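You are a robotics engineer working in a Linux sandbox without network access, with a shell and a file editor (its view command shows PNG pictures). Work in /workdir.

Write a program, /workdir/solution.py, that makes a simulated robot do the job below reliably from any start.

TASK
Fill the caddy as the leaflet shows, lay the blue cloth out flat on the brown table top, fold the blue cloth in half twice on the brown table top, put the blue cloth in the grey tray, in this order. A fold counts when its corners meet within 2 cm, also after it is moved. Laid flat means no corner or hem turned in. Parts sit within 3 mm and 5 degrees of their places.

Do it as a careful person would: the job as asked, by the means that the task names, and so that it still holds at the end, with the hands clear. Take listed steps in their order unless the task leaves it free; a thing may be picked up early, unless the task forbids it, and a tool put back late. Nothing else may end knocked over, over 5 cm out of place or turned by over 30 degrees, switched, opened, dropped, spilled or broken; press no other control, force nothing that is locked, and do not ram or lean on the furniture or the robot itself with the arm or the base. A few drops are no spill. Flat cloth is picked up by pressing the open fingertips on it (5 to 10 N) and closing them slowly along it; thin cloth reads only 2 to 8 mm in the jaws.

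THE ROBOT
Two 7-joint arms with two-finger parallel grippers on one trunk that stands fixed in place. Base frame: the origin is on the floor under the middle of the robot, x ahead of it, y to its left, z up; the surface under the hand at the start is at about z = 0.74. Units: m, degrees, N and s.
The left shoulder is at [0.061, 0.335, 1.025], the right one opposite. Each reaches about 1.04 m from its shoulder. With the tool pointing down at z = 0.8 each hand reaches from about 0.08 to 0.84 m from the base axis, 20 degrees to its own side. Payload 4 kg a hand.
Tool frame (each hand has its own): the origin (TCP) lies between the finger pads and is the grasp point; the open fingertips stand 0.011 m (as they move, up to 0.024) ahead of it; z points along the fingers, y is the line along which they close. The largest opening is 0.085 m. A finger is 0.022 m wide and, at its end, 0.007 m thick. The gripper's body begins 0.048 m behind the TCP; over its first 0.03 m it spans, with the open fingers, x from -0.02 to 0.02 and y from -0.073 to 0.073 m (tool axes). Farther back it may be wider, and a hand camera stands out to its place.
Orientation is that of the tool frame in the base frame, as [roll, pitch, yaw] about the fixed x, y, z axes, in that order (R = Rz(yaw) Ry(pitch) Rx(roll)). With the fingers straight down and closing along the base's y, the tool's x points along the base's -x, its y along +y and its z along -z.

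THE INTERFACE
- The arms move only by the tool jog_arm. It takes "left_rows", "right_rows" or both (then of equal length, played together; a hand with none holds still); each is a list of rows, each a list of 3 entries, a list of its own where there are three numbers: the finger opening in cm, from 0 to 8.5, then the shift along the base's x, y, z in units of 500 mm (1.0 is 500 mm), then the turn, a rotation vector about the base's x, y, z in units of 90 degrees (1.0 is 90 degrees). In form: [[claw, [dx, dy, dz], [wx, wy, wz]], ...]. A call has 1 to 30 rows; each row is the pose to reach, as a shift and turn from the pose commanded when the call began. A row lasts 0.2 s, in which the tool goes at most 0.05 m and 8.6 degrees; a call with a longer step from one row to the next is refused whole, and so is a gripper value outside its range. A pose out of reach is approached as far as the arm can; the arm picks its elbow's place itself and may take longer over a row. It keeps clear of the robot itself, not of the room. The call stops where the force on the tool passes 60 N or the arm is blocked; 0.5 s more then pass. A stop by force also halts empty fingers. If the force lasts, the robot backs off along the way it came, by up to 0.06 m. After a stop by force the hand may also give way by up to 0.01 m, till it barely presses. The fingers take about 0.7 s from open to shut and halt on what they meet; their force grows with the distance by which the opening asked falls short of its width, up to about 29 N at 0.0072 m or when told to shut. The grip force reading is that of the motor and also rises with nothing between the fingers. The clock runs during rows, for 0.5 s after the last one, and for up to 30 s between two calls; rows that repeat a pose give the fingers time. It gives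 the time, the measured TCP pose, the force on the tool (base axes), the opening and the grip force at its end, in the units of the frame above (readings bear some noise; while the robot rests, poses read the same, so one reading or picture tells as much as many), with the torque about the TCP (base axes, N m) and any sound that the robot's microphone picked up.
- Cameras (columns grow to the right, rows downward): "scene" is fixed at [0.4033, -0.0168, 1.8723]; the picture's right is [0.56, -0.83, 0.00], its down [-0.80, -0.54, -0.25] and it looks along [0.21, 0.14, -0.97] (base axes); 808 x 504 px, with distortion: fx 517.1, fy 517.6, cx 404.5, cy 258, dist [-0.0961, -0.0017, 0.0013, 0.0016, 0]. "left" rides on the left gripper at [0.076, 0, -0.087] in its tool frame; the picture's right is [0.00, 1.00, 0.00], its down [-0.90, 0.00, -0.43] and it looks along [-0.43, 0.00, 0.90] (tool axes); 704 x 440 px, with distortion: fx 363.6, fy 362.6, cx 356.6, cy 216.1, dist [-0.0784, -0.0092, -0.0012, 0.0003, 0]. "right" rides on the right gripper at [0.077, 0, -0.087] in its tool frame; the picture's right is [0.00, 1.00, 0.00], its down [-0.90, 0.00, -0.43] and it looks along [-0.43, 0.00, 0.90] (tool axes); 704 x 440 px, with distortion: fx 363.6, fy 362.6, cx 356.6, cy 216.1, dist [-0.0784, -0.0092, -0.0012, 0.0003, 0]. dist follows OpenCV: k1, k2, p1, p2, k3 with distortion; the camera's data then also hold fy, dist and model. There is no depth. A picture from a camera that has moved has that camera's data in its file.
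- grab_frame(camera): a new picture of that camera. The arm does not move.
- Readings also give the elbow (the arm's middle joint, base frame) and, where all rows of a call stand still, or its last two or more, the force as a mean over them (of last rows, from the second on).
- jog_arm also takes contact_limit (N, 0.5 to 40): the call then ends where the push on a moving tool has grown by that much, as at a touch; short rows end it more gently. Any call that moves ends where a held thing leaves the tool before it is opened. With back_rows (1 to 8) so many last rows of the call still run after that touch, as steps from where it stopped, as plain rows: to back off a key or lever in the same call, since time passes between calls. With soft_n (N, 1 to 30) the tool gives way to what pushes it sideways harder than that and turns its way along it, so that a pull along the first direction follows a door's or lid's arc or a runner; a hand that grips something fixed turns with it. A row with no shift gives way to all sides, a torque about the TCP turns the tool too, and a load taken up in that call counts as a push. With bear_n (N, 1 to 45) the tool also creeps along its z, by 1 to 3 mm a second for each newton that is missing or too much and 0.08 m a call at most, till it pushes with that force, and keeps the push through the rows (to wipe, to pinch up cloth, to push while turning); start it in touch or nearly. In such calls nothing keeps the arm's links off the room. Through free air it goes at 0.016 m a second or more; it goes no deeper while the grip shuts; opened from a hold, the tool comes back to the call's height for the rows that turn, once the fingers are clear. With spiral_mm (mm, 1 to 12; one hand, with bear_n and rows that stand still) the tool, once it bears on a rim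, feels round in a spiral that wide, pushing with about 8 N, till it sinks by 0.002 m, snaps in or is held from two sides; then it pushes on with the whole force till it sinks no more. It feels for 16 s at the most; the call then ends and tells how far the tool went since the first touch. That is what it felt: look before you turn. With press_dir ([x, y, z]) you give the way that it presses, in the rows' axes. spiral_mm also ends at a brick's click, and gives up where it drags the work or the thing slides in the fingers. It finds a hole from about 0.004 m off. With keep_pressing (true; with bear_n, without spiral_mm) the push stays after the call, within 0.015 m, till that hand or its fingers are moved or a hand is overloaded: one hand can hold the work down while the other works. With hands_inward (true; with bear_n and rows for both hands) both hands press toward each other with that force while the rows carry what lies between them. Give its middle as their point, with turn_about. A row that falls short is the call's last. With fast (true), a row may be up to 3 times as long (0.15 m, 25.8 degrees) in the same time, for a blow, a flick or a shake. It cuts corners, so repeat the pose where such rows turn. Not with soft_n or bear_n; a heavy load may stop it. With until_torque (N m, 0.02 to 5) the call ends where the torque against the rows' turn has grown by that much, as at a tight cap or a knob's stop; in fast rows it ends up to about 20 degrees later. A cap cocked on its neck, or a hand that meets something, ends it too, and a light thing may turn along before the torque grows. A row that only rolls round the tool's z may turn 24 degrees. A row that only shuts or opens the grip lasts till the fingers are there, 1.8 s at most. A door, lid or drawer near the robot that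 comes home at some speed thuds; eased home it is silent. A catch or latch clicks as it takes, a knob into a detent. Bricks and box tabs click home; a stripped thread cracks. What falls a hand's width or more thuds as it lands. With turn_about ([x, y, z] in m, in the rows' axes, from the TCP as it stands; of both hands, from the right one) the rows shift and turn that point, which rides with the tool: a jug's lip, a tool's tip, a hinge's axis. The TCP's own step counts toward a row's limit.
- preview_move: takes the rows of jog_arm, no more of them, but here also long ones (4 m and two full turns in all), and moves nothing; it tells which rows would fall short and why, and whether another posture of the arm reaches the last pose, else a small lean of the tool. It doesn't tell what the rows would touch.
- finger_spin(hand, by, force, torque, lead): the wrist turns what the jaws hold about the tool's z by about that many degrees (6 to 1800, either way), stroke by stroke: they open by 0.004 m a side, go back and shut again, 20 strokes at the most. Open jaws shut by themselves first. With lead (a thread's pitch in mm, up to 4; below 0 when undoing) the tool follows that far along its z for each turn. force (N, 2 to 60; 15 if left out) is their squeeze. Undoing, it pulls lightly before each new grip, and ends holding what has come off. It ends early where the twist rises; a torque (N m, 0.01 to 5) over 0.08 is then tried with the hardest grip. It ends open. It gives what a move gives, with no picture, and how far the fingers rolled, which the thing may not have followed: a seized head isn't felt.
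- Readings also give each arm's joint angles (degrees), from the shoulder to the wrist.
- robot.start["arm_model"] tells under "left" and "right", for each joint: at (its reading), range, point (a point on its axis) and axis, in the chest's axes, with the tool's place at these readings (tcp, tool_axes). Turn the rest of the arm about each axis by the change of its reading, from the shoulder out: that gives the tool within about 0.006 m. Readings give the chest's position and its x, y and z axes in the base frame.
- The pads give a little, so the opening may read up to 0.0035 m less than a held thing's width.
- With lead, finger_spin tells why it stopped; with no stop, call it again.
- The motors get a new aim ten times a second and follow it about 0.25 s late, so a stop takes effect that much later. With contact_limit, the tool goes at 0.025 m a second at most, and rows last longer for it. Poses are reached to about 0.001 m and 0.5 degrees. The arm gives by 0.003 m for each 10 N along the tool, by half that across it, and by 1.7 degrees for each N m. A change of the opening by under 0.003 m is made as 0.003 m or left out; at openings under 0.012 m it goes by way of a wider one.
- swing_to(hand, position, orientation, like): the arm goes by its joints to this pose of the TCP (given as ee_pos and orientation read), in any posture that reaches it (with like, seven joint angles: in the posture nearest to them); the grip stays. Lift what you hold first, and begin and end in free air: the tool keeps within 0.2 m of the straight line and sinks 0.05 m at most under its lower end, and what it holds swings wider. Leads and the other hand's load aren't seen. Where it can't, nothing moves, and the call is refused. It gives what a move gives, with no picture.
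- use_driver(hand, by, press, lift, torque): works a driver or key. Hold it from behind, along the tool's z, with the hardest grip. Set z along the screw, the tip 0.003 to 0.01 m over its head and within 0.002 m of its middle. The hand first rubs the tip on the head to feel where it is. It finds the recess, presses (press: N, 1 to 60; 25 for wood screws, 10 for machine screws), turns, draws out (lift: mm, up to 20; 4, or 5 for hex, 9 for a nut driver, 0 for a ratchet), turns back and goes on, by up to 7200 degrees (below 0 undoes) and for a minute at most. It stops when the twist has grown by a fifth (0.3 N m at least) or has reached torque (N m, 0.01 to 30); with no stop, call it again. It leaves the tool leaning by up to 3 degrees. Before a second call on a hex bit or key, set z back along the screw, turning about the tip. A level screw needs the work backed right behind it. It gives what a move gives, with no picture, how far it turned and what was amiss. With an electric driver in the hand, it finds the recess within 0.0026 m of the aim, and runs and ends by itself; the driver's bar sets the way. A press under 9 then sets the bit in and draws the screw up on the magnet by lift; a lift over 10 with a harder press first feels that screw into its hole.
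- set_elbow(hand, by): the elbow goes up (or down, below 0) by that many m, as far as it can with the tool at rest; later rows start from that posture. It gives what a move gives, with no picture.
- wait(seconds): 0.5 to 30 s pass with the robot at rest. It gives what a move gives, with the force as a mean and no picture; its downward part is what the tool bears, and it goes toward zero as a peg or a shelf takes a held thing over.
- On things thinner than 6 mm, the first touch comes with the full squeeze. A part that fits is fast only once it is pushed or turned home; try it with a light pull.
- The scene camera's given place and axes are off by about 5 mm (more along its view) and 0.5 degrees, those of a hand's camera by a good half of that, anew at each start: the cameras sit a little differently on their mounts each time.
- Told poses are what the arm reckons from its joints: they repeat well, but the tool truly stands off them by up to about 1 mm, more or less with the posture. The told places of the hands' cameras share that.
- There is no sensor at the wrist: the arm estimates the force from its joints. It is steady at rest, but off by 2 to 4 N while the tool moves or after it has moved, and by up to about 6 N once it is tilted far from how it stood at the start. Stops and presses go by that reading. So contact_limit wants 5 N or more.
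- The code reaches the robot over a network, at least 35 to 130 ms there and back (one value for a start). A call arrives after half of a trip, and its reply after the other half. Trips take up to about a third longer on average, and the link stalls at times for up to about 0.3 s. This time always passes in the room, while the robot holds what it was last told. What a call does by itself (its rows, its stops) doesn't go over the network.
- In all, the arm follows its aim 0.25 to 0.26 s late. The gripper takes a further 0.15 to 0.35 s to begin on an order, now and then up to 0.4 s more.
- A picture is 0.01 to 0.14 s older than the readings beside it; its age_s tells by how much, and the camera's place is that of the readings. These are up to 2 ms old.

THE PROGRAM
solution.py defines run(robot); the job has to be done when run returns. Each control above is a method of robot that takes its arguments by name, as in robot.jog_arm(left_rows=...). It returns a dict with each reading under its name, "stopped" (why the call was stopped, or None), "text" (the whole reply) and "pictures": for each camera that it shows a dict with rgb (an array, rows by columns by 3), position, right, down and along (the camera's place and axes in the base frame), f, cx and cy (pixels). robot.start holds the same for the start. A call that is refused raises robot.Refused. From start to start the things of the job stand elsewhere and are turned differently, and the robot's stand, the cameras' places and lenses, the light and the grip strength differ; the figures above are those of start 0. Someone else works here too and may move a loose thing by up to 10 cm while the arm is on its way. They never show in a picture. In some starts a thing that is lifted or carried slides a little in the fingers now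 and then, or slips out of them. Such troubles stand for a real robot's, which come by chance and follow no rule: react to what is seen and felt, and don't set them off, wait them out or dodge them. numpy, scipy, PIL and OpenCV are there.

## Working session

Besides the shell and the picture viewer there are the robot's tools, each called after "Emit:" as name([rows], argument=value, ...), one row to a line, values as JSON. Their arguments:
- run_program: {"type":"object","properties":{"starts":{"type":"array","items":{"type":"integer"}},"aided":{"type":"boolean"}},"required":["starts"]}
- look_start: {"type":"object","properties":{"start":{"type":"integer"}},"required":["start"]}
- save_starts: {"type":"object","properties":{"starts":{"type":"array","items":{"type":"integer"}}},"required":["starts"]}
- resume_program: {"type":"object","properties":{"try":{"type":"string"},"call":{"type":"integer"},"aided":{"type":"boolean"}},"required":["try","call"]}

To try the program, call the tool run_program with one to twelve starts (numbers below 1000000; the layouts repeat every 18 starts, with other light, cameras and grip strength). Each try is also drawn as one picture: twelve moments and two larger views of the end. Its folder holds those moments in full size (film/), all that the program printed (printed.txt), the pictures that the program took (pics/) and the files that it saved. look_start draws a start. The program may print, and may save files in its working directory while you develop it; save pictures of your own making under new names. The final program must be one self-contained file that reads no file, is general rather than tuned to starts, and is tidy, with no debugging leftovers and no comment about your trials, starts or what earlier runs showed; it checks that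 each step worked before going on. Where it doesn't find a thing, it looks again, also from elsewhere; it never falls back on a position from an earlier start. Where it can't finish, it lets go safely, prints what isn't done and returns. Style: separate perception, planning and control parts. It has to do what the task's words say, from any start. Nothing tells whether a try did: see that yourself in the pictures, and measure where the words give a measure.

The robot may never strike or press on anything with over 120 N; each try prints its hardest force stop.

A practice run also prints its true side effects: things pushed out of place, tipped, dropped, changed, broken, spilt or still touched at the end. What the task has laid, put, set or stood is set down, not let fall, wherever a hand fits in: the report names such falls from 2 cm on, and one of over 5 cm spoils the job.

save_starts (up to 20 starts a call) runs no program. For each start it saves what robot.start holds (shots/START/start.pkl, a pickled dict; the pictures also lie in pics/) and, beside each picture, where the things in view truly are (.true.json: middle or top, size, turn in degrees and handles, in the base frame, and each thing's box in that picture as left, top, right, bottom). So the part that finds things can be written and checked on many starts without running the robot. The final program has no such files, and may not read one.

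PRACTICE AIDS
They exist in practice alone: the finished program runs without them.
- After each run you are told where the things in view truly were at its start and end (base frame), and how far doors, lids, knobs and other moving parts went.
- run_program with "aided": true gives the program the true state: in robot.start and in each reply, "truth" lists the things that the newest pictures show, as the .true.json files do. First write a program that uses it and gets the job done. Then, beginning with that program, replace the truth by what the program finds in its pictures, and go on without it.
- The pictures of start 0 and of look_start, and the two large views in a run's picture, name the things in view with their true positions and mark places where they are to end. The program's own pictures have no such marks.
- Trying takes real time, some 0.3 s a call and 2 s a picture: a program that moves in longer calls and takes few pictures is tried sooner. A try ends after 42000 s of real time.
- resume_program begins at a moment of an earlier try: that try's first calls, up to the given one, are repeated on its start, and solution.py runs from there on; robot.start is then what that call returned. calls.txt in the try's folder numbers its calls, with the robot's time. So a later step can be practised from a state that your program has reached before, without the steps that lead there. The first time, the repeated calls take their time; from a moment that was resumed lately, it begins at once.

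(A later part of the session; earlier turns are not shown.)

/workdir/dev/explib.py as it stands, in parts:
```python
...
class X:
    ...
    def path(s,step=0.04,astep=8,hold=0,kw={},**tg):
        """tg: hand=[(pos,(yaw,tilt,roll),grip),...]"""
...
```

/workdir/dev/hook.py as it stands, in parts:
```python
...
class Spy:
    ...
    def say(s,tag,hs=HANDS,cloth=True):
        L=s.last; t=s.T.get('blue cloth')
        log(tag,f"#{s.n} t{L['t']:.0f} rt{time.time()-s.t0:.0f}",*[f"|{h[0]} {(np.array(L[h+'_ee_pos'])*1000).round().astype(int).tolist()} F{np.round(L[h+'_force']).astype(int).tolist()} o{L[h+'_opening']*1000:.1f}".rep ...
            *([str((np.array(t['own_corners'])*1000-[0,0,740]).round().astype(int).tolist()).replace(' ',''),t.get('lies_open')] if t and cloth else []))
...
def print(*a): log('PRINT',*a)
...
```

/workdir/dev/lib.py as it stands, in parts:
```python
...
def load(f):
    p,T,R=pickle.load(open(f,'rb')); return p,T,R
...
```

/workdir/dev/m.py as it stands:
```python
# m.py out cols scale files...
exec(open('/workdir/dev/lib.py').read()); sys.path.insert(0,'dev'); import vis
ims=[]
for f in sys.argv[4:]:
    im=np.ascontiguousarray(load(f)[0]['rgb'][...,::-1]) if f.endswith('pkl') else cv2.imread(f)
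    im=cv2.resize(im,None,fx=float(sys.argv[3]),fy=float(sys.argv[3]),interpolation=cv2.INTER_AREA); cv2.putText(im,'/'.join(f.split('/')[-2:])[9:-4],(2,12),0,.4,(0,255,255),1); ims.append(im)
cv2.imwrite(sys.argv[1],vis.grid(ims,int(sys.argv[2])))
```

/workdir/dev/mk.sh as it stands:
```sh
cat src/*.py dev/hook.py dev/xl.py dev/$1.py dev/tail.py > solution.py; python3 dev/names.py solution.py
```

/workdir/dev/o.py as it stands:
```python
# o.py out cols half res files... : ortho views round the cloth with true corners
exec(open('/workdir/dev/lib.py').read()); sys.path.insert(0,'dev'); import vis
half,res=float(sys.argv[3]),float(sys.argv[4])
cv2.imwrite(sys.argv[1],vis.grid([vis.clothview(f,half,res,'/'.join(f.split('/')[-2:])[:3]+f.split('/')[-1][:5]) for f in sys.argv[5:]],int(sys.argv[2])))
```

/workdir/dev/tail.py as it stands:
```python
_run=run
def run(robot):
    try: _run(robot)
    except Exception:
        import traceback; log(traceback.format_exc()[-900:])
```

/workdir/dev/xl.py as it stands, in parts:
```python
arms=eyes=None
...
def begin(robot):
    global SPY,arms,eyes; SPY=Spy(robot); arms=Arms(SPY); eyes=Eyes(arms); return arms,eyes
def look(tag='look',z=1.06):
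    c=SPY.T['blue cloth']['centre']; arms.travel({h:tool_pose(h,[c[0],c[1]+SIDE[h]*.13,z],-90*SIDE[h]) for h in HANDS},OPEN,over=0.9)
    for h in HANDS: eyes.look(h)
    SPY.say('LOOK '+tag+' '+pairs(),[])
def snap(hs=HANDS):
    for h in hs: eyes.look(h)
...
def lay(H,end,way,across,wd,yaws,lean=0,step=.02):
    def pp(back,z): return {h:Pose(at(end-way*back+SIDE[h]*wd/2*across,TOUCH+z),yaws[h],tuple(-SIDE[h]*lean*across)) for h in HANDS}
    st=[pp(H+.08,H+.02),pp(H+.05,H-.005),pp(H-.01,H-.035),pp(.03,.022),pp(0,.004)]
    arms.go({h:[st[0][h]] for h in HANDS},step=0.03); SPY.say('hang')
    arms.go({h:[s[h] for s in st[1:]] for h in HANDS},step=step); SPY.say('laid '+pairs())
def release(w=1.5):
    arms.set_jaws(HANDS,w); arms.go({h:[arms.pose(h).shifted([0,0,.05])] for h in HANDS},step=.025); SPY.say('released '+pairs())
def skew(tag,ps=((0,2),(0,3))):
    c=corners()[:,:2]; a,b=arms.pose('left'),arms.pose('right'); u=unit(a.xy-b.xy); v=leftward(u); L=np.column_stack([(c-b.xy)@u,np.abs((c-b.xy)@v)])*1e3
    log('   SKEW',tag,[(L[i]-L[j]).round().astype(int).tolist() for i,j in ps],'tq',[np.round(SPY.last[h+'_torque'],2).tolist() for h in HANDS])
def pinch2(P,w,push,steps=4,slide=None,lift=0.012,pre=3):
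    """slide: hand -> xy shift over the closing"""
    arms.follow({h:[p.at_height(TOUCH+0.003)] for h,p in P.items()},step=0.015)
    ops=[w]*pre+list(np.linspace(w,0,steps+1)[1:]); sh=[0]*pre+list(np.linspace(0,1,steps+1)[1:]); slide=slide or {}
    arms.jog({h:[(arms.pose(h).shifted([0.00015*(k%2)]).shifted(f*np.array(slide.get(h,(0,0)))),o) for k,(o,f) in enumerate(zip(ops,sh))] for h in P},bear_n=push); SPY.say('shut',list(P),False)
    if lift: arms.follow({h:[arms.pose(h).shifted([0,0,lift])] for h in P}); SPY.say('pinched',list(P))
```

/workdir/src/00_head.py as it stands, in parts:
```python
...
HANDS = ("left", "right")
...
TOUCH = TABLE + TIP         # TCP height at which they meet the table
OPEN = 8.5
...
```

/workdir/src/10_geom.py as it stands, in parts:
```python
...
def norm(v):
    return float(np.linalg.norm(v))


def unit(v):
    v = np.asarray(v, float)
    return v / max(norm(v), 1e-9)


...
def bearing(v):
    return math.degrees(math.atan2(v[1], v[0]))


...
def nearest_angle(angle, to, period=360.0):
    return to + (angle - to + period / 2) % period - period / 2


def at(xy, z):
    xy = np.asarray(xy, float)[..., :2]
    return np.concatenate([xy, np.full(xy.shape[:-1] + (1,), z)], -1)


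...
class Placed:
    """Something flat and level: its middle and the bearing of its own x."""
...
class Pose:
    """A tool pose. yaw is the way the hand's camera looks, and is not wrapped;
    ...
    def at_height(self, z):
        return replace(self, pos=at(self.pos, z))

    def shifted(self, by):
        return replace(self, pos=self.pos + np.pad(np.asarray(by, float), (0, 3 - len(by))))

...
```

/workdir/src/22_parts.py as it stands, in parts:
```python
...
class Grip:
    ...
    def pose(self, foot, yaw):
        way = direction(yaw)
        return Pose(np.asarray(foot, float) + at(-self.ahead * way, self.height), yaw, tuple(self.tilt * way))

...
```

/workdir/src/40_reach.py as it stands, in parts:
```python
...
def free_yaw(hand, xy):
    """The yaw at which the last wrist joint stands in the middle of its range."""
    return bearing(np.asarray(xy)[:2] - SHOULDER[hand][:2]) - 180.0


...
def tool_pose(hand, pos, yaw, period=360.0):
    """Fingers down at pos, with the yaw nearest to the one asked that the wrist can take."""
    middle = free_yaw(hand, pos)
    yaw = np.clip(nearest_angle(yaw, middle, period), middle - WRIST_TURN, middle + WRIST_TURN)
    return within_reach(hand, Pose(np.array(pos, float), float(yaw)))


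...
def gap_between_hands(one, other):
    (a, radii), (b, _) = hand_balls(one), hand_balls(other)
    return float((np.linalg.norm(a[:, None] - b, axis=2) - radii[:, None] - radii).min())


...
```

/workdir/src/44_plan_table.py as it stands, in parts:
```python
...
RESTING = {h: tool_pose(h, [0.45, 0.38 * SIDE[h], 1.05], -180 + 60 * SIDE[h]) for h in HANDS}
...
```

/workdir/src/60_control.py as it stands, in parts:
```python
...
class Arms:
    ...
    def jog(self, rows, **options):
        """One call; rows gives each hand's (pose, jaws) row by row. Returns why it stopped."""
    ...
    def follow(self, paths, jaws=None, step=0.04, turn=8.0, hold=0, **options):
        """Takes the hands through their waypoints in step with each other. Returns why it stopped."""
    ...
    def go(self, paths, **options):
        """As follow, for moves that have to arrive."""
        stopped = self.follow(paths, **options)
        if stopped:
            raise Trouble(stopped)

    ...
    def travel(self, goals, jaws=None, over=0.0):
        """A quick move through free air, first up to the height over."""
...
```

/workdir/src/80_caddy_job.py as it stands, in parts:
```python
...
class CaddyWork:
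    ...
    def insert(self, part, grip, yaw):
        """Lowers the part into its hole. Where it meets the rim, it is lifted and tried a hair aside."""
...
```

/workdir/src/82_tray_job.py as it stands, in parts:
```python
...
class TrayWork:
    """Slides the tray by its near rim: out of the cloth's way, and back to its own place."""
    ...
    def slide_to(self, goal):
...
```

Emit:
resume_program(try="runs/021_start17", call=77, aided=true)

```text
start 17: the program ran to its end; ended at 149 s after 10 calls; force stops 0; side effects: screen cloth is still touched; picture: runs/024_start17/film.png
truly, at the start (base frame, m): cleaning caddy middle [0.591, 0.309, 0.755], turned 84.0 degrees; screen cleaner middle [0.315, 0.405, 0.791], turned -58.0 degrees; dusting brush middle [0.564, 0.484, 0.783], turned 49.0 degrees; swab tube middle [0.424, 0.272, 0.782], turned -29.0 degrees; putty tub middle [0.474, 0.339, 0.769], turned 178.0 degrees; blue cloth middle [0.524, 0.104, 0.758], its own corners [[0.426, 0.16, 0.75], [0.46, 0.113, 0.741], [0.545, 0.004, 0.741], [0.573, 0.146, 0.753]], 26% lying open; brown table top top [0.64, -0.18, 0.74], turned -90.0 degrees; cloth tray top [0.463, -0.182, 0.744], turned -86.0 degrees; grey tray middle [0.463, -0.182, 0.752], turned -86.0 degrees; teal patch lead middle [0.608, 0.653, 0.743]; white spacer middle [0.465, -0.36, 0.751], turned -90.0 degrees; caddy leaflet middle [0.834, 0.257, 0.873], turned -91.0 degrees; teal plug middle [0.718, 0.633, 0.746], turned -90.0 degrees; white spacer middle [0.39, -0.36, 0.751], turned -90.0 degrees; white spacer middle [0.465, -0.406, 0.751], turned -90.0 degrees; teal plug middle [0.718, 0.673, 0.746], turned -90.0 degrees
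truly, at the end (base frame, m): cleaning caddy middle [0.595, 0.309, 0.755], turned 86.0 degrees; screen cleaner middle [0.315, 0.405, 0.791], turned -58.0 degrees; dusting brush middle [0.564, 0.484, 0.783], turned 49.0 degrees; putty tub middle [0.474, 0.339, 0.769], turned 178.0 degrees; blue cloth middle [0.509, -0.065, 0.821], its own corners [[0.539, -0.067, 0.741], [0.528, -0.092, 0.761], [0.477, -0.118, 0.751], [0.475, -0.087, 0.741]], 11% lying open; brown table top top [0.64, -0.18, 0.74], turned -90.0 degrees; cloth tray top [0.766, -0.171, 0.744], turned -90.0 degrees; grey tray middle [0.766, -0.171, 0.752], turned -90.0 degrees; white spacer middle [0.465, -0.36, 0.751], turned -90.0 degrees; white spacer middle [0.39, -0.36, 0.751], turned -90.0 degrees; caddy leaflet middle [0.834, 0.257, 0.873], turned -91.0 degrees; white spacer middle [0.39, -0.406, 0.751], turned -90.0 degrees; white spacer middle [0.39, -0.452, 0.751], turned -90.0 degrees; blue node board middle [0.58, -0.476, 0.765], turned -90.0 degrees
```

```bash
cd /workdir; ds=$(ls -d runs/* | tail -2); for d in $ds; do cat $d/log.txt | cut -c1-220; done; python3 dev/m.py tmp/a.png 3 0.6 $(for d in $ds; do ls $d/p*.pkl; done)
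```

```text
shut #3 t143 rt73 |l [508,-27,766] F[0,0,12] o2.0 |r [506,-134,766] F[-1,-1,12] o1.3
pinched #4 t144 rt90 |l [505,-25,771] F[0,0,0] o2.0 |r [505,-135,772] F[0,-1,0] o1.3 [[653,-133,1],[624,-136,15],[374,-141,1],[374,-137,1]] 0.45
   SKEW a [[8, 17], [4, 17]] tq [[-0.06, 0.1, -0.21], [0.17, -0.08, -0.05]]
shut #3 t143 rt80 |r [508,-74,766] F[-3,-2,21] o2.0
pinched #4 t144 rt104 |r [504,-75,766] F[0,0,0] o2.0 [[654,-108,1],[626,-113,15],[374,-140,1],[383,-139,1]] 0.43
up #7 t146 rt143 |l [505,50,1060] F[3,0,2] o85.3 |r [504,-75,909] F[0,0,0] o2.0 [[539,-67,1],[528,-92,21],[478,-118,11],[475,-87,1]] 0.11
```

View /workdir/tmp/a.png

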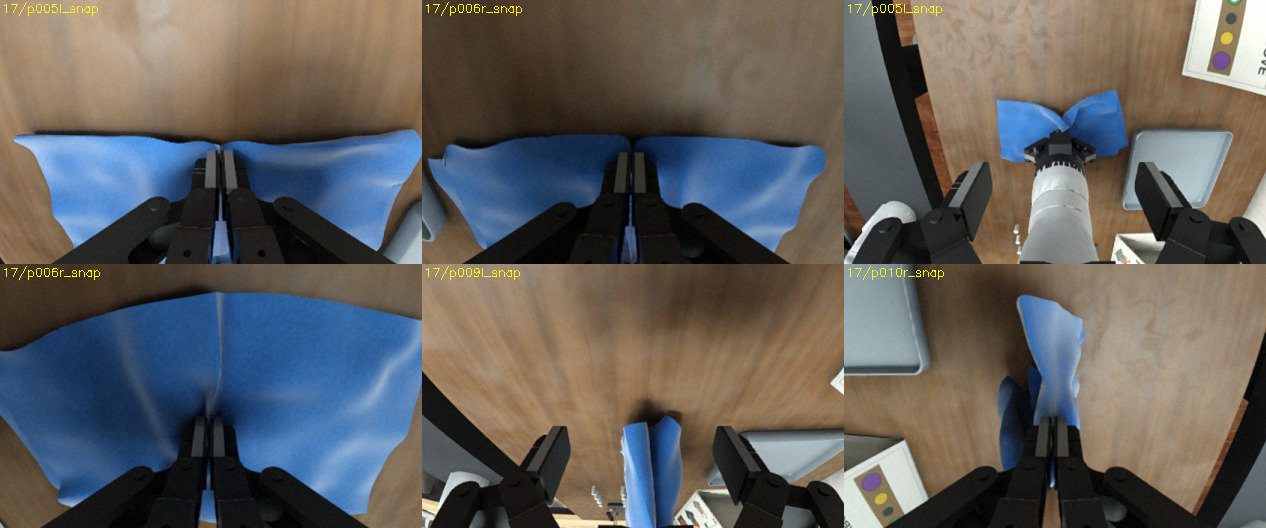

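```bash
cd /workdir; cat > dev/g3.py <<'E'
def run(robot):
    begin(robot); W=WW
    P={'left':Pose(at([.508,-.024],TOUCH),-90),'right':Pose(at([.508,-.138],TOUCH),-270)}
    arms.travel({h:p.at_height(.8) for h,p in P.items()},W,over=.89)
    pinch2(P,W,PUSH,5,{'left':(0,-.002),'right':(0,.002)}); skew('a'); snap()
E
cp dev/g3.py tmp/g3.tpl; sed 's/WW/4.6/;s/PUSH/12/' tmp/g3.tpl > dev/g3.py; sh dev/mk.sh g3
```

```text
(no output)
```

Emit:
resume_program(try="runs/021_start17", call=77, aided=true)

```text
start 17: the program ran to its end; ended at 144 s after 6 calls; force stops 0; side effects: screen cloth is still touched; picture: runs/025_start17/film.png
truly, at the start (base frame, m): cleaning caddy middle [0.591, 0.309, 0.755], turned 84.0 degrees; screen cleaner middle [0.315, 0.405, 0.791], turned -58.0 degrees; dusting brush middle [0.564, 0.484, 0.783], turned 49.0 degrees; swab tube middle [0.424, 0.272, 0.782], turned -29.0 degrees; putty tub middle [0.474, 0.339, 0.769], turned 178.0 degrees; blue cloth middle [0.524, 0.104, 0.758], its own corners [[0.426, 0.16, 0.75], [0.46, 0.113, 0.741], [0.545, 0.004, 0.741], [0.573, 0.146, 0.753]], 26% lying open; brown table top top [0.64, -0.18, 0.74], turned -90.0 degrees; cloth tray top [0.463, -0.182, 0.744], turned -86.0 degrees; grey tray middle [0.463, -0.182, 0.752], turned -86.0 degrees; teal patch lead middle [0.608, 0.653, 0.743]; white spacer middle [0.465, -0.36, 0.751], turned -90.0 degrees; caddy leaflet middle [0.834, 0.257, 0.873], turned -91.0 degrees; teal plug middle [0.718, 0.633, 0.746], turned -90.0 degrees; white spacer middle [0.39, -0.36, 0.751], turned -90.0 degrees; white spacer middle [0.465, -0.406, 0.751], turned -90.0 degrees; teal plug middle [0.718, 0.673, 0.746], turned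 -90.0 degrees
truly, at the end (base frame, m): cleaning caddy middle [0.595, 0.309, 0.755], turned 86.0 degrees; screen cleaner middle [0.315, 0.405, 0.791], turned -58.0 degrees; dusting brush middle [0.564, 0.484, 0.783], turned 49.0 degrees; swab tube middle [0.424, 0.272, 0.782], turned -29.0 degrees; putty tub middle [0.474, 0.339, 0.769], turned 178.0 degrees; blue cloth middle [0.507, -0.081, 0.744], its own corners [[0.642, -0.145, 0.741], [0.616, -0.142, 0.755], [0.377, -0.145, 0.742], [0.385, -0.145, 0.742]], 44% lying open; brown table top top [0.64, -0.18, 0.74], turned -90.0 degrees; cloth tray top [0.766, -0.171, 0.744], turned -90.0 degrees; white spacer middle [0.465, -0.36, 0.751], turned -90.0 degrees; grey tray middle [0.766, -0.171, 0.752], turned -90.0 degrees; blue node board middle [0.58, -0.476, 0.765], turned -90.0 degrees; caddy leaflet middle [0.834, 0.257, 0.873], turned -91.0 degrees
```

```bash
cd /workdir; sed 's/WW/6.0/;s/PUSH/7/' tmp/g3.tpl > dev/g3.py; sh dev/mk.sh g3
```

```text
(no output)
```

Emit:
resume_program(try="runs/021_start17", call=77, aided=true)

```text
start 17: the program ran to its end; ended at 150 s after 6 calls; force stops 0; side effects: screen cloth is still touched; picture: runs/026_start17/film.png
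truly, at the start (base frame, m): cleaning caddy middle [0.591, 0.309, 0.755], turned 84.0 degrees; screen cleaner middle [0.315, 0.405, 0.791], turned -58.0 degrees; dusting brush middle [0.564, 0.484, 0.783], turned 49.0 degrees; swab tube middle [0.424, 0.272, 0.782], turned -29.0 degrees; putty tub middle [0.474, 0.339, 0.769], turned 178.0 degrees; blue cloth middle [0.524, 0.104, 0.758], its own corners [[0.426, 0.16, 0.75], [0.46, 0.113, 0.741], [0.545, 0.004, 0.741], [0.573, 0.146, 0.753]], 26% lying open; brown table top top [0.64, -0.18, 0.74], turned -90.0 degrees; cloth tray top [0.463, -0.182, 0.744], turned -86.0 degrees; grey tray middle [0.463, -0.182, 0.752], turned -86.0 degrees; teal patch lead middle [0.608, 0.653, 0.743]; white spacer middle [0.465, -0.36, 0.751], turned -90.0 degrees; caddy leaflet middle [0.834, 0.257, 0.873], turned -91.0 degrees; teal plug middle [0.718, 0.633, 0.746], turned -90.0 degrees; white spacer middle [0.39, -0.36, 0.751], turned -90.0 degrees; white spacer middle [0.465, -0.406, 0.751], turned -90.0 degrees; teal plug middle [0.718, 0.673, 0.746], turned -90.0 degrees
truly, at the end (base frame, m): cleaning caddy middle [0.595, 0.309, 0.755], turned 86.0 degrees; screen cleaner middle [0.315, 0.405, 0.791], turned -58.0 degrees; dusting brush middle [0.564, 0.484, 0.783], turned 49.0 degrees; swab tube middle [0.424, 0.272, 0.782], turned -29.0 degrees; putty tub middle [0.474, 0.339, 0.769], turned 178.0 degrees; blue cloth middle [0.508, -0.08, 0.745], its own corners [[0.641, -0.141, 0.741], [0.614, -0.139, 0.755], [0.381, -0.139, 0.742], [0.389, -0.139, 0.742]], 42% lying open; brown table top top [0.64, -0.18, 0.74], turned -90.0 degrees; cloth tray top [0.766, -0.171, 0.744], turned -90.0 degrees; white spacer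 middle [0.465, -0.36, 0.751], turned -90.0 degrees; grey tray middle [0.766, -0.171, 0.752], turned -90.0 degrees; blue node board middle [0.58, -0.476, 0.765], turned -90.0 degrees; caddy leaflet middle [0.834, 0.257, 0.873], turned -91.0 degrees
```

```bash
cd /workdir; ds=$(ls -d runs/* | tail -2); for d in $ds; do cat $d/log.txt | cut -c1-220; done; python3 dev/o.py tmp/a.png 4 0.16 0.001 $(for d in $ds; do ls $d/p*.pkl; done)
```

```text
shut #3 t143 rt85 |l [509,-26,766] F[-2,1,12] o2.5 |r [509,-136,766] F[-1,-1,12] o10.5
pinched #4 t144 rt106 |l [508,-25,771] F[0,-1,-1] o2.5 |r [508,-136,772] F[0,-1,0] o10.5 [[642,-145,1],[616,-142,16],[377,-145,2],[385,-145,2]] 0.44
   SKEW a [[0, 3], [0, 11]] tq [[0.02, -0.05, -0.21], [0.1, -0.01, -0.03]]
shut #3 t149 rt150 |l [508,-26,766] F[-2,1,6] o3.5 |r [509,-136,766] F[0,-2,7] o10.5
pinched #4 t150 rt169 |l [508,-25,774] F[-1,-1,1] o3.2 |r [508,-136,774] F[0,-1,-1] o10.5 [[641,-141,1],[614,-139,15],[381,-139,2],[389,-139,2]] 0.42
   SKEW a [[-2, 6], [-2, 14]] tq [[0.21, -0.03, -0.24], [0.21, -0.17, 0.0]]
```

View /workdir/tmp/a.png

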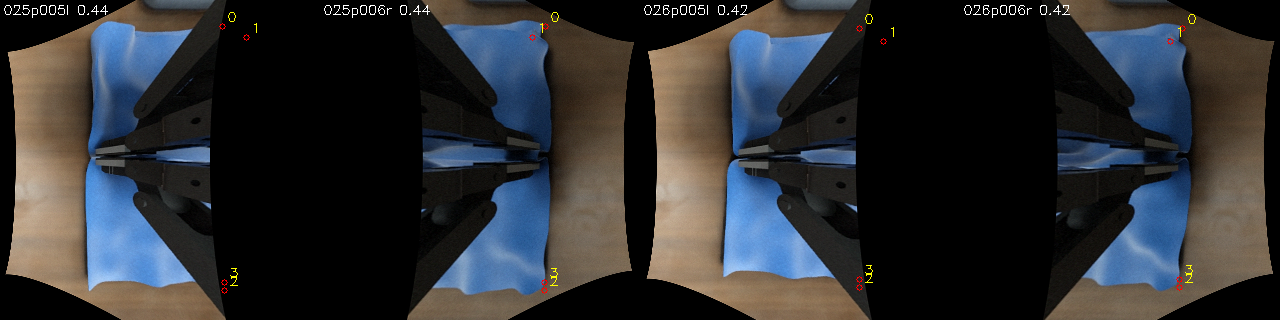

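```bash
cd /workdir; python3 - <<'E'
exec(open('/workdir/dev/lib.py').read())
for f in('runs/022_start17/p008r_snap.pkl','runs/023_start17/p006r_snap.pkl','runs/025_start17/p006r_snap.pkl','runs/026_start17/p006r_snap.pkl'):
    p,T,R=load(f); print([(R[h+'_opening'],R[h+'_finger_force']) for h in HANDS]); 
print(R['text'][:700]); print(T['blue cloth'])
E
tail -7 runs/025_start17/calls.txt; tail -7 runs/026_start17/calls.txt; python3 - <<'E'
import sys,cv2; sys.path.insert(0,'dev'); import vis,numpy as np
r=np.hstack([vis.raw(f)[200:400,270:450] for f in('runs/022_start17/p008r_snap.pkl','runs/025_start17/p006r_snap.pkl','runs/026_start17/p006r_snap.pkl')]); r=cv2.resize(r,None,fx=2,fy=2,interpolation=cv2.INTER_CUBIC); cv2.imwrite('tmp/a.png',(255*(r/255)**.6).astype(np.uint8))
E
```

```text
[(0.0027, 10.7), (0.0027, 28.7)]
[(0.002, 28.7), (0.0013, 28.4)]
[(0.0025, 24.2), (0.0105, 28.7)]
[(0.0032, 3.9), (0.0105, 27.2)]
t: 149.9
left_ee_pos: [0.5077, -0.0253, 0.7735]
left_orientation: [-179.9, 0.1, 90.1]
left_force: [-0.9, -1.3, 1.2]
left_torque: [0.21, -0.03, -0.24]
left_opening: 0.0032
left_finger_force: 3.9
left_joint angles: [62.8, 59.7, 49.0, 79.4, -47.5, 62.4, -96.0]
left_elbow: [0.234, 0.0081, 1.2331]
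right_ee_pos: [0.5078, -0.136, 0.7742]
right_orientation: [179.9, 0.4, -89.9]
right_force: [-0.4, -0.9, -0.6]
right_torque: [0.21, -0.17, 0.0]
right_opening: 0.0105
right_finger_force: 27.2
right_joint angles: [41.2, 46.2, 29.0, 98.3, -31.1, 43.7, -86.6]
right_elbow: [0.2939, -0.1329, 1.3139]
left joints allow a turn about the tool's z of: [340.0, -90.0]
right joints allow a turn about the tool's z of: 
{'name': 'blue cloth', 'centre': [0.508, -0.08, 0.745], 'corners': [[0.381, -0.139, 0.742], [0.641, -0.141, 0.741], [0.624, -0.01, 0.742], [0.392, 0.0, 0.752]], 'top_z': 0.772, 'own_corners': [[0.641, -0.141, 0.741], [0.614, -0.139, 0.755], [0.381, -0.139, 0.742], [0.389, -0.139, 0.742]], 'lies_open': 0.42}
77 134.9 s grab_frame
78 137.9 s jog_arm
79 139.8 s jog_arm
80 143.4 s jog_arm
81 144.2 s jog_arm
82 144.3 s grab_frame
83 144.4 s grab_frame
77 134.9 s grab_frame
78 138.5 s jog_arm
79 139.7 s jog_arm
80 149.1 s jog_arm
81 149.9 s jog_arm
82 150.0 s grab_frame
83 150.1 s grab_frame
```

View /workdir/tmp/a.png

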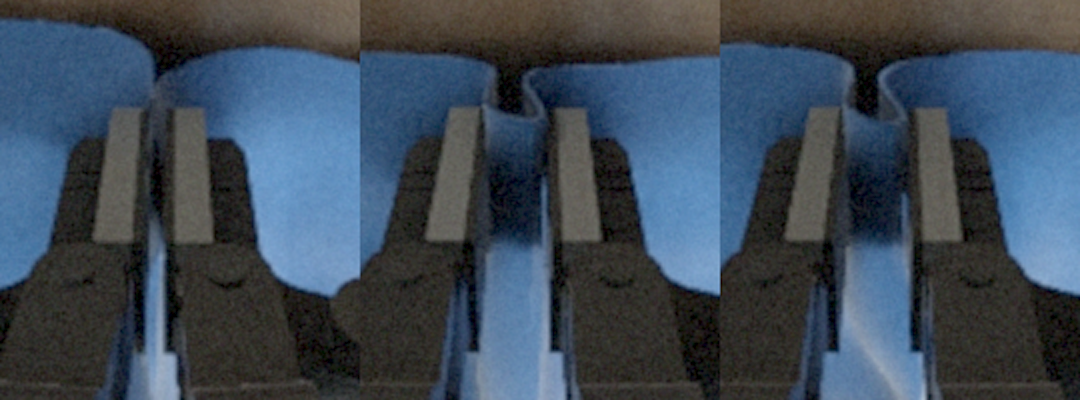

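```bash
cd /workdir
cat > dev/g4.py <<'E'
def run(robot):
    begin(robot); arms.jaws={h:0.0 for h in HANDS}
    P={h:arms.pose(h) for h in HANDS}; H=0.128
    arms.go({h:[p.at_height(TOUCH+H+0.02)] for h,p in P.items()},step=0.03); SPY.say('up'); snap()
    lay(H,np.array([.33,.08]),np.array([-1.,0]),np.array([0,1.]),norm(P['left'].xy-P['right'].xy),{'left':-90,'right':-270},0); snap()
    release(2.0); look('fold2')
    t=TrayWork.__new__(TrayWork); t.arms,t.eyes=arms,eyes; t.place=Placed(np.array([.766,-.171]),0.); t.slide_to(Placed(np.array([.55,-.18]),4.)); SPY.say('tray')
E
sh dev/mk.sh g4
```

```text
(no output)
```

Emit:
resume_program(try="runs/025_start17", call=83, aided=true)

```text
start 17: the program ran to its end; ended at 194 s after 31 calls; force stops 0; side effects: none; picture: runs/027_start17/film.png
truly, at the start (base frame, m): cleaning caddy middle [0.591, 0.309, 0.755], turned 84.0 degrees; screen cleaner middle [0.315, 0.405, 0.791], turned -58.0 degrees; dusting brush middle [0.564, 0.484, 0.783], turned 49.0 degrees; swab tube middle [0.424, 0.272, 0.782], turned -29.0 degrees; putty tub middle [0.474, 0.339, 0.769], turned 178.0 degrees; blue cloth middle [0.524, 0.104, 0.758], its own corners [[0.426, 0.16, 0.75], [0.46, 0.113, 0.741], [0.545, 0.004, 0.741], [0.573, 0.146, 0.753]], 26% lying open; brown table top top [0.64, -0.18, 0.74], turned -90.0 degrees; cloth tray top [0.463, -0.182, 0.744], turned -86.0 degrees; grey tray middle [0.463, -0.182, 0.752], turned -86.0 degrees; teal patch lead middle [0.608, 0.653, 0.743]; white spacer middle [0.465, -0.36, 0.751], turned -90.0 degrees; caddy leaflet middle [0.834, 0.257, 0.873], turned -91.0 degrees; teal plug middle [0.718, 0.633, 0.746], turned -90.0 degrees; white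 spacer middle [0.39, -0.36, 0.751], turned -90.0 degrees; white spacer middle [0.465, -0.406, 0.751], turned -90.0 degrees; teal plug middle [0.718, 0.673, 0.746], turned -90.0 degrees
truly, at the end (base frame, m): cleaning caddy middle [0.595, 0.309, 0.755], turned 86.0 degrees; screen cleaner middle [0.315, 0.405, 0.791], turned -58.0 degrees; dusting brush middle [0.564, 0.484, 0.783], turned 49.0 degrees; swab tube middle [0.424, 0.272, 0.782], turned -29.0 degrees; putty tub middle [0.474, 0.339, 0.769], turned 178.0 degrees; blue cloth middle [0.39, 0.09, 0.745], its own corners [[0.478, 0.037, 0.741], [0.441, 0.016, 0.754], [0.453, 0.023, 0.745], [0.472, 0.057, 0.741]], 29% lying open; brown table top top [0.64, -0.18, 0.74], turned -90.0 degrees; cloth tray top [0.551, -0.182, 0.744], turned -86.0 degrees; white spacer middle [0.465, -0.36, 0.751], turned -90.0 degrees; grey tray middle [0.551, -0.182, 0.752], turned -86.0 degrees; white spacer middle [0.465, -0.406, 0.751], turned -90.0 degrees; white spacer middle [0.39, -0.36, 0.751], turned -90.0 degrees; white spacer middle [0.39, -0.406, 0.751], turned -90.0 degrees; white spacer middle [0.465, -0.452, 0.751], turned -90.0 degrees; blue node board middle [0.58, -0.476, 0.765], turned -90.0 degrees; white spacer middle [0.39, -0.452, 0.751], turned -90.0 degrees
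```

```bash
cd /workdir; d=$(ls -d runs/* | tail -1); cat $d/log.txt | cut -c1-220; tail -1 $d/calls.txt; python3 dev/o.py tmp/a.png 4 0.11 0.00065 $(ls $d/p*.pkl | sed -n 3,6p)
```

```text
up #1 t146 rt18 |l [509,-25,913] F[0,1,0] o2.5 |r [508,-136,912] F[0,0,0] o10.5 [[503,-136,7],[525,-142,40],[484,-140,19],[503,-127,14]] 0.08
hang #4 t149 rt50 |l [537,134,912] F[-4,-2,1] o2.5 |r [537,24,912] F[-2,0,0] o10.5 [[534,32,1],[556,17,40],[520,18,17],[534,44,8]] 0.08
laid 01:45 02:29 03:21 12:18 13:54 23:40 #5 t152 rt90 |l [330,136,768] F[1,-1,2] o2.5 |r [330,25,768] F[0,1,0] o10.5 [[477,38,1],[439,17,14],[453,23,5],[471,58,1]] 0.26
released 01:44 02:29 03:21 12:17 13:53 23:39 #9 t155 rt121 |l [330,136,818] F[-2,0,1] o20.5 |r [330,24,818] F[1,0,0] o20.5 [[478,37,1],[441,16,14],[453,23,5],[472,57,1]] 0.29
LOOK fold2 01:44 02:29 03:21 12:17 13:53 23:39 #12 t157 rt128 [[478,37,1],[441,16,14],[453,23,5],[472,57,1]] 0.29
tray #31 t194 rt215 |l [450,380,1050] F[-1,0,1] o85.3 |r [510,-281,1070] F[2,1,1] o85.3 [[478,37,1],[441,16,14],[453,23,5],[472,57,1]] 0.29
114 193.6 s grab_frame
```

View /workdir/tmp/a.png

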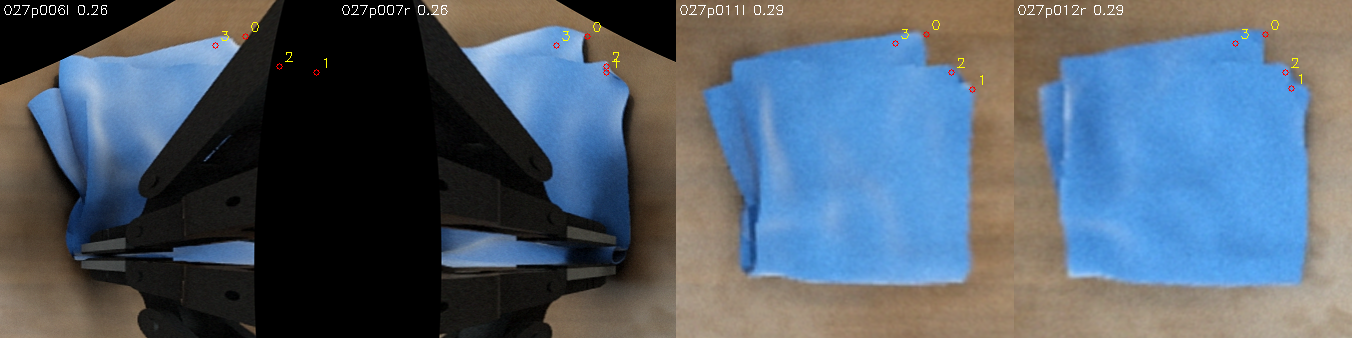

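```bash
cd /workdir
cat >> dev/xl.py <<'E'
def iron(sw,pin_xy,a,b,push=4,lean=0,step=.015):
    pn='left' if sw=='right' else 'right'; u=unit(np.subtract(b,a)); best=None
    for y1 in (90,-90):
        for y2 in range(0,360,30):
            S=tool_pose(sw,at(a,TOUCH),bearing(u)+y1); Pn=tool_pose(pn,at(pin_xy,TOUCH),y2)
            sc=min(gap_between_hands(S,Pn),.04)-abs(nearest_angle(S.yaw-bearing(u)-y1,0))/200-(abs(S.yaw-free_yaw(sw,a))+abs(Pn.yaw-free_yaw(pn,pin_xy)))/20000
            if best is None or sc>best[0]: best=(sc,S,Pn)
    _,S,Pn=best
    arms.travel({sw:S.at_height(.79),pn:Pn.at_height(.79)},0.0,over=.84)
    arms.follow({sw:[S.at_height(TOUCH+.004)],pn:[Pn.at_height(TOUCH+.002)]},step=.015)
    arms.jog({pn:[(arms.pose(pn),0.0)]*3},bear_n=14,keep_pressing=True); SPY.say('pin',HANDS,False)
    n=math.ceil(norm(np.subtract(b,a))/step); p=arms.pose(sw)
    arms.jog({sw:[(p,0.0)]*2+[(p.shifted(np.subtract(b,a)*(k+1)/n),0.0) for k in range(n)]},bear_n=push); SPY.say('swiped')
    arms.go({h:[arms.pose(h).shifted([0,0,.04])] for h in HANDS})
E
cat > dev/g5.py <<'E'
def run(robot):
    begin(robot); m=np.array([.415,-.052])
    for sw,c in(('right',(.572,-.185)),('right',(.283,-.202)),('left',(.262,.07))):
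        u=unit(c-m); iron(sw,m-u*.01,c-u*.075,c+u*(.03 if c[0]>.4 else .01))
    look('ironed')
E
sh dev/mk.sh g5
```

```text
(no output)
```

Emit:
resume_program(try="runs/008_start17", call=58, aided=true)

```text
start 17: the program ran to its end; ended at 141 s after 21 calls; force stops 0; side effects: none; picture: runs/028_start17/film.png
truly, at the start (base frame, m): cleaning caddy middle [0.591, 0.309, 0.755], turned 84.0 degrees; screen cleaner middle [0.315, 0.405, 0.791], turned -58.0 degrees; dusting brush middle [0.564, 0.484, 0.783], turned 49.0 degrees; swab tube middle [0.424, 0.272, 0.782], turned -29.0 degrees; putty tub middle [0.474, 0.339, 0.769], turned 178.0 degrees; blue cloth middle [0.524, 0.104, 0.758], its own corners [[0.426, 0.16, 0.75], [0.46, 0.113, 0.741], [0.545, 0.004, 0.741], [0.573, 0.146, 0.753]], 26% lying open; brown table top top [0.64, -0.18, 0.74], turned -90.0 degrees; cloth tray top [0.463, -0.182, 0.744], turned -86.0 degrees; grey tray middle [0.463, -0.182, 0.752], turned -86.0 degrees; teal patch lead middle [0.608, 0.653, 0.743]; white spacer middle [0.465, -0.36, 0.751], turned -90.0 degrees; caddy leaflet middle [0.834, 0.257, 0.873], turned -91.0 degrees; teal plug middle [0.718, 0.633, 0.746], turned -90.0 degrees; white spacer middle [0.39, -0.36, 0.751], turned -90.0 degrees; white spacer middle [0.465, -0.406, 0.751], turned -90.0 degrees; teal plug middle [0.718, 0.673, 0.746], turned -90.0 degrees
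truly, at the end (base frame, m): cleaning caddy middle [0.595, 0.309, 0.755], turned 86.0 degrees; screen cleaner middle [0.315, 0.405, 0.791], turned -58.0 degrees; dusting brush middle [0.564, 0.484, 0.783], turned 49.0 degrees; swab tube middle [0.424, 0.272, 0.782], turned -29.0 degrees; putty tub middle [0.474, 0.339, 0.769], turned 178.0 degrees; blue cloth middle [0.485, -0.121, 0.742], its own corners [[0.599, 0.035, 0.749], [0.636, -0.239, 0.753], [0.368, -0.265, 0.741], [0.331, 0.008, 0.746]], 90% lying open; brown table top top [0.64, -0.18, 0.74], turned -90.0 degrees; cloth tray top [0.766, -0.171, 0.744], turned -90.0 degrees; white spacer middle [0.465, -0.36, 0.751], turned -90.0 degrees; white spacer middle [0.39, -0.36, 0.751], turned -90.0 degrees; white spacer middle [0.465, -0.406, 0.751], turned -90.0 degrees; white spacer middle [0.39, -0.406, 0.751], turned -90.0 degrees; white spacer middle [0.465, -0.452, 0.751], turned -90.0 degrees; white spacer middle [0.39, -0.452, 0.751], turned -90.0 degrees; blue node board middle [0.58, -0.476, 0.765], turned -90.0 degrees; white spacer middle [0.465, -0.498, 0.751], turned -90.0 degrees
```

```bash
cd /workdir; d=$(ls -d runs/* | tail -1); cat $d/log.txt | cut -c1-220; tail -1 $d/calls.txt; python3 dev/o.py tmp/a.png 3 0.18 0.0008 runs/021_start17/p003r_look.pkl $d/p*.pkl
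```

```text
pin #4 t114 rt31 |l [408,-46,765] F[-2,3,14] o0.0 |r [514,-137,768] F[-1,2,0] o0.0
swiped #5 t117 rt58 |l [413,-50,765] F[6,-3,16] o0.0 |r [590,-199,765] F[-8,6,5] o0.0 [[587,31,10],[619,-215,16],[361,-230,2],[305,28,7]] 0.82
pin #10 t125 rt100 |l [422,-44,765] F[-2,0,14] o0.0 |r [332,-146,768] F[-1,0,2] o0.0
swiped #11 t127 rt121 |l [422,-44,765] F[-2,0,14] o0.0 |r [276,-210,764] F[1,2,3] o0.0 [[598,35,9],[636,-239,13],[368,-265,1],[331,8,7]] 0.9
pin #15 t133 rt153 |l [320,23,768] F[0,0,2] o0.0 |r [424,-58,765] F[-2,-4,17] o0.0
swiped #16 t135 rt166 |l [254,76,764] F[1,0,4] o0.0 |r [424,-58,765] F[-3,-2,15] o0.0 [[599,35,9],[636,-239,13],[368,-265,1],[331,8,6]] 0.9
LOOK ironed  #21 t141 rt191 [[599,35,9],[636,-239,13],[368,-265,1],[331,8,6]] 0.9
79 141.4 s grab_frame
```

View /workdir/tmp/a.png

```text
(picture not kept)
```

```bash
cd /workdir
python3 - <<'E'
s=open('dev/xl.py').read()
s=s.replace("def iron(sw,pin_xy,a,b,push=4,lean=0,step=.015):","def iron(sw,pin_xy,a,b,gap=.0035,step=.012):")
s=s.replace("""    n=math.ceil(norm(np.subtract(b,a))/step); p=arms.pose(sw)
    arms.jog({sw:[(p,0.0)]*2+[(p.shifted(np.subtract(b,a)*(k+1)/n),0.0) for k in range(n)]},bear_n=push); SPY.say('swiped')
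""","""    p=arms.pose(sw).at_height(TOUCH+gap); arms.follow({sw:[p,p.shifted(np.subtract(b,a)*.65)]},step=step); SPY.say('half')
    arms.follow({sw:[p.shifted(np.subtract(b,a))]},step=step); SPY.say('swiped')
""")
open('dev/xl.py','w').write(s)
E
cat > dev/g5.py <<'E'
def run(robot):
    begin(robot); m=np.array([.415,-.052]); c=np.array((.572,-.185)); u=unit(c-m)
    arms.travel({'right':tool_pose('right',at(c-u*.0,.83),bearing(u)+180),'left':RESTING['left']},OPEN,over=.86); snap(['right'])
    iron('right',m-u*.01,c-u*.065,c+u*.025)
    arms.travel({'right':tool_pose('right',at(c-u*.0,.83),bearing(u)+180)},OPEN,over=.83); snap(['right']); SPY.say('after')
    look('ironed')
E
sh dev/mk.sh g5
```

```text
(no output)
```

Emit:
resume_program(try="runs/008_start17", call=58, aided=true)

```text
start 17: the program ran to its end; ended at 129 s after 15 calls; force stops 0; side effects: none; picture: runs/029_start17/film.png
truly, at the start (base frame, m): cleaning caddy middle [0.591, 0.309, 0.755], turned 84.0 degrees; screen cleaner middle [0.315, 0.405, 0.791], turned -58.0 degrees; dusting brush middle [0.564, 0.484, 0.783], turned 49.0 degrees; swab tube middle [0.424, 0.272, 0.782], turned -29.0 degrees; putty tub middle [0.474, 0.339, 0.769], turned 178.0 degrees; blue cloth middle [0.524, 0.104, 0.758], its own corners [[0.426, 0.16, 0.75], [0.46, 0.113, 0.741], [0.545, 0.004, 0.741], [0.573, 0.146, 0.753]], 26% lying open; brown table top top [0.64, -0.18, 0.74], turned -90.0 degrees; cloth tray top [0.463, -0.182, 0.744], turned -86.0 degrees; grey tray middle [0.463, -0.182, 0.752], turned -86.0 degrees; teal patch lead middle [0.608, 0.653, 0.743]; white spacer middle [0.465, -0.36, 0.751], turned -90.0 degrees; caddy leaflet middle [0.834, 0.257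, 0.873], turned -91.0 degrees; teal plug middle [0.718, 0.633, 0.746], turned -90.0 degrees; white spacer middle [0.39, -0.36, 0.751], turned -90.0 degrees; white spacer middle [0.465, -0.406, 0.751], turned -90.0 degrees; teal plug middle [0.718, 0.673, 0.746], turned -90.0 degrees
truly, at the end (base frame, m): cleaning caddy middle [0.595, 0.309, 0.755], turned 86.0 degrees; screen cleaner middle [0.315, 0.405, 0.791], turned -58.0 degrees; swab tube middle [0.424, 0.272, 0.782], turned -29.0 degrees; putty tub middle [0.474, 0.339, 0.769], turned 178.0 degrees; blue cloth middle [0.455, -0.092, 0.741], its own corners [[0.585, 0.058, 0.748], [0.604, -0.221, 0.753], [0.334, -0.238, 0.741], [0.299, 0.037, 0.746]], 92% lying open; brown table top top [0.64, -0.18, 0.74], turned -90.0 degrees; cloth tray top [0.766, -0.171, 0.744], turned -90.0 degrees; white spacer middle [0.465, -0.36, 0.751], turned -90.0 degrees; white spacer middle [0.39, -0.36, 0.751], turned -90.0 degrees; white spacer middle [0.465, -0.406, 0.751], turned -90.0 degrees; white spacer middle [0.39, -0.406, 0.751], turned -90.0 degrees; white spacer middle [0.465, -0.452, 0.751], turned -90.0 degrees; white spacer middle [0.39, -0.452, 0.751], turned -90.0 degrees; white spacer middle [0.465, -0.498, 0.751], turned -90.0 degrees; white spacer middle [0.39, -0.498, 0.751], turned -90.0 degrees; blue node board middle [0.58, -0.476, 0.765], turned -90.0 degrees
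```

```bash
cd /workdir; d=$(ls -d runs/* | tail -1); cat $d/log.txt | cut -c1-220; tail -1 $d/calls.txt; python3 dev/m.py tmp/a.png 2 0.9 $(ls $d/p*snap.pkl)
```

```text
pin #6 t115 rt55 |l [408,-47,765] F[-3,2,16] o0.0 |r [522,-143,769] F[1,0,0] o0.0
half #7 t117 rt71 |l [408,-47,765] F[-2,1,14] o0.0 |r [566,-180,768] F[-1,2,0] o0.0 [[557,91,6],[574,-192,20],[292,-212,1],[268,64,8]] 0.95
swiped #8 t118 rt86 |l [411,-50,765] F[2,-2,15] o0.0 |r [588,-198,766] F[-5,4,1] o0.0 [[572,61,8],[598,-207,16],[327,-219,1],[285,53,8]] 0.85
after #11 t122 rt105 |l [407,-46,797] F[-1,-2,2] o0.0 |r [572,-185,830] F[0,1,2] o85.3 [[585,58,8],[604,-221,13],[334,-238,1],[299,37,6]] 0.92
LOOK ironed  #15 t128 rt124 [[585,58,8],[604,-221,13],[334,-238,1],[299,37,6]] 0.92
73 128.6 s grab_frame
```

View /workdir/tmp/a.png

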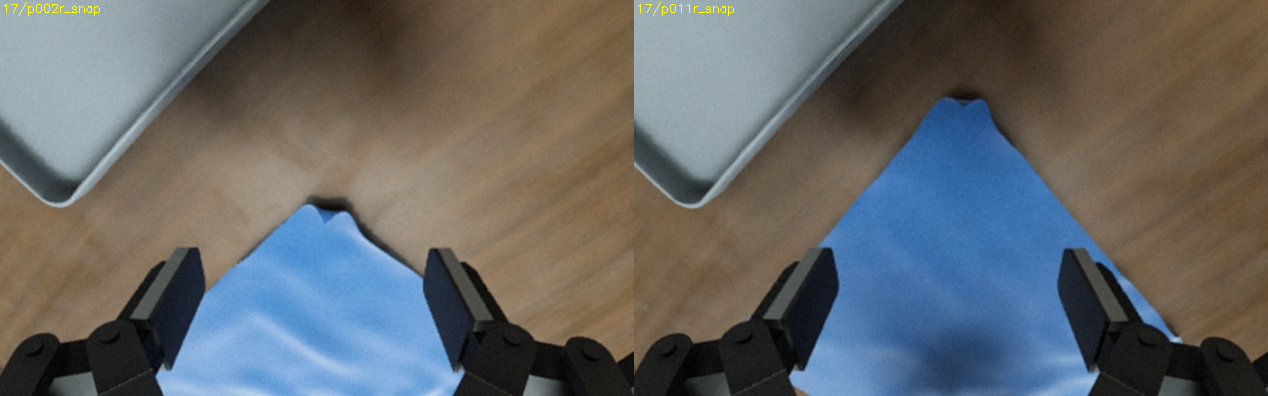

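```bash
cd /workdir
python3 dev/passes.py tmp/a.png runs/016_start{1,3,7,9,10,14}; python3 -c "
import cv2; print(cv2.imread('tmp/a.png').shape)"
```

```text
(1206, 1200, 3)
```

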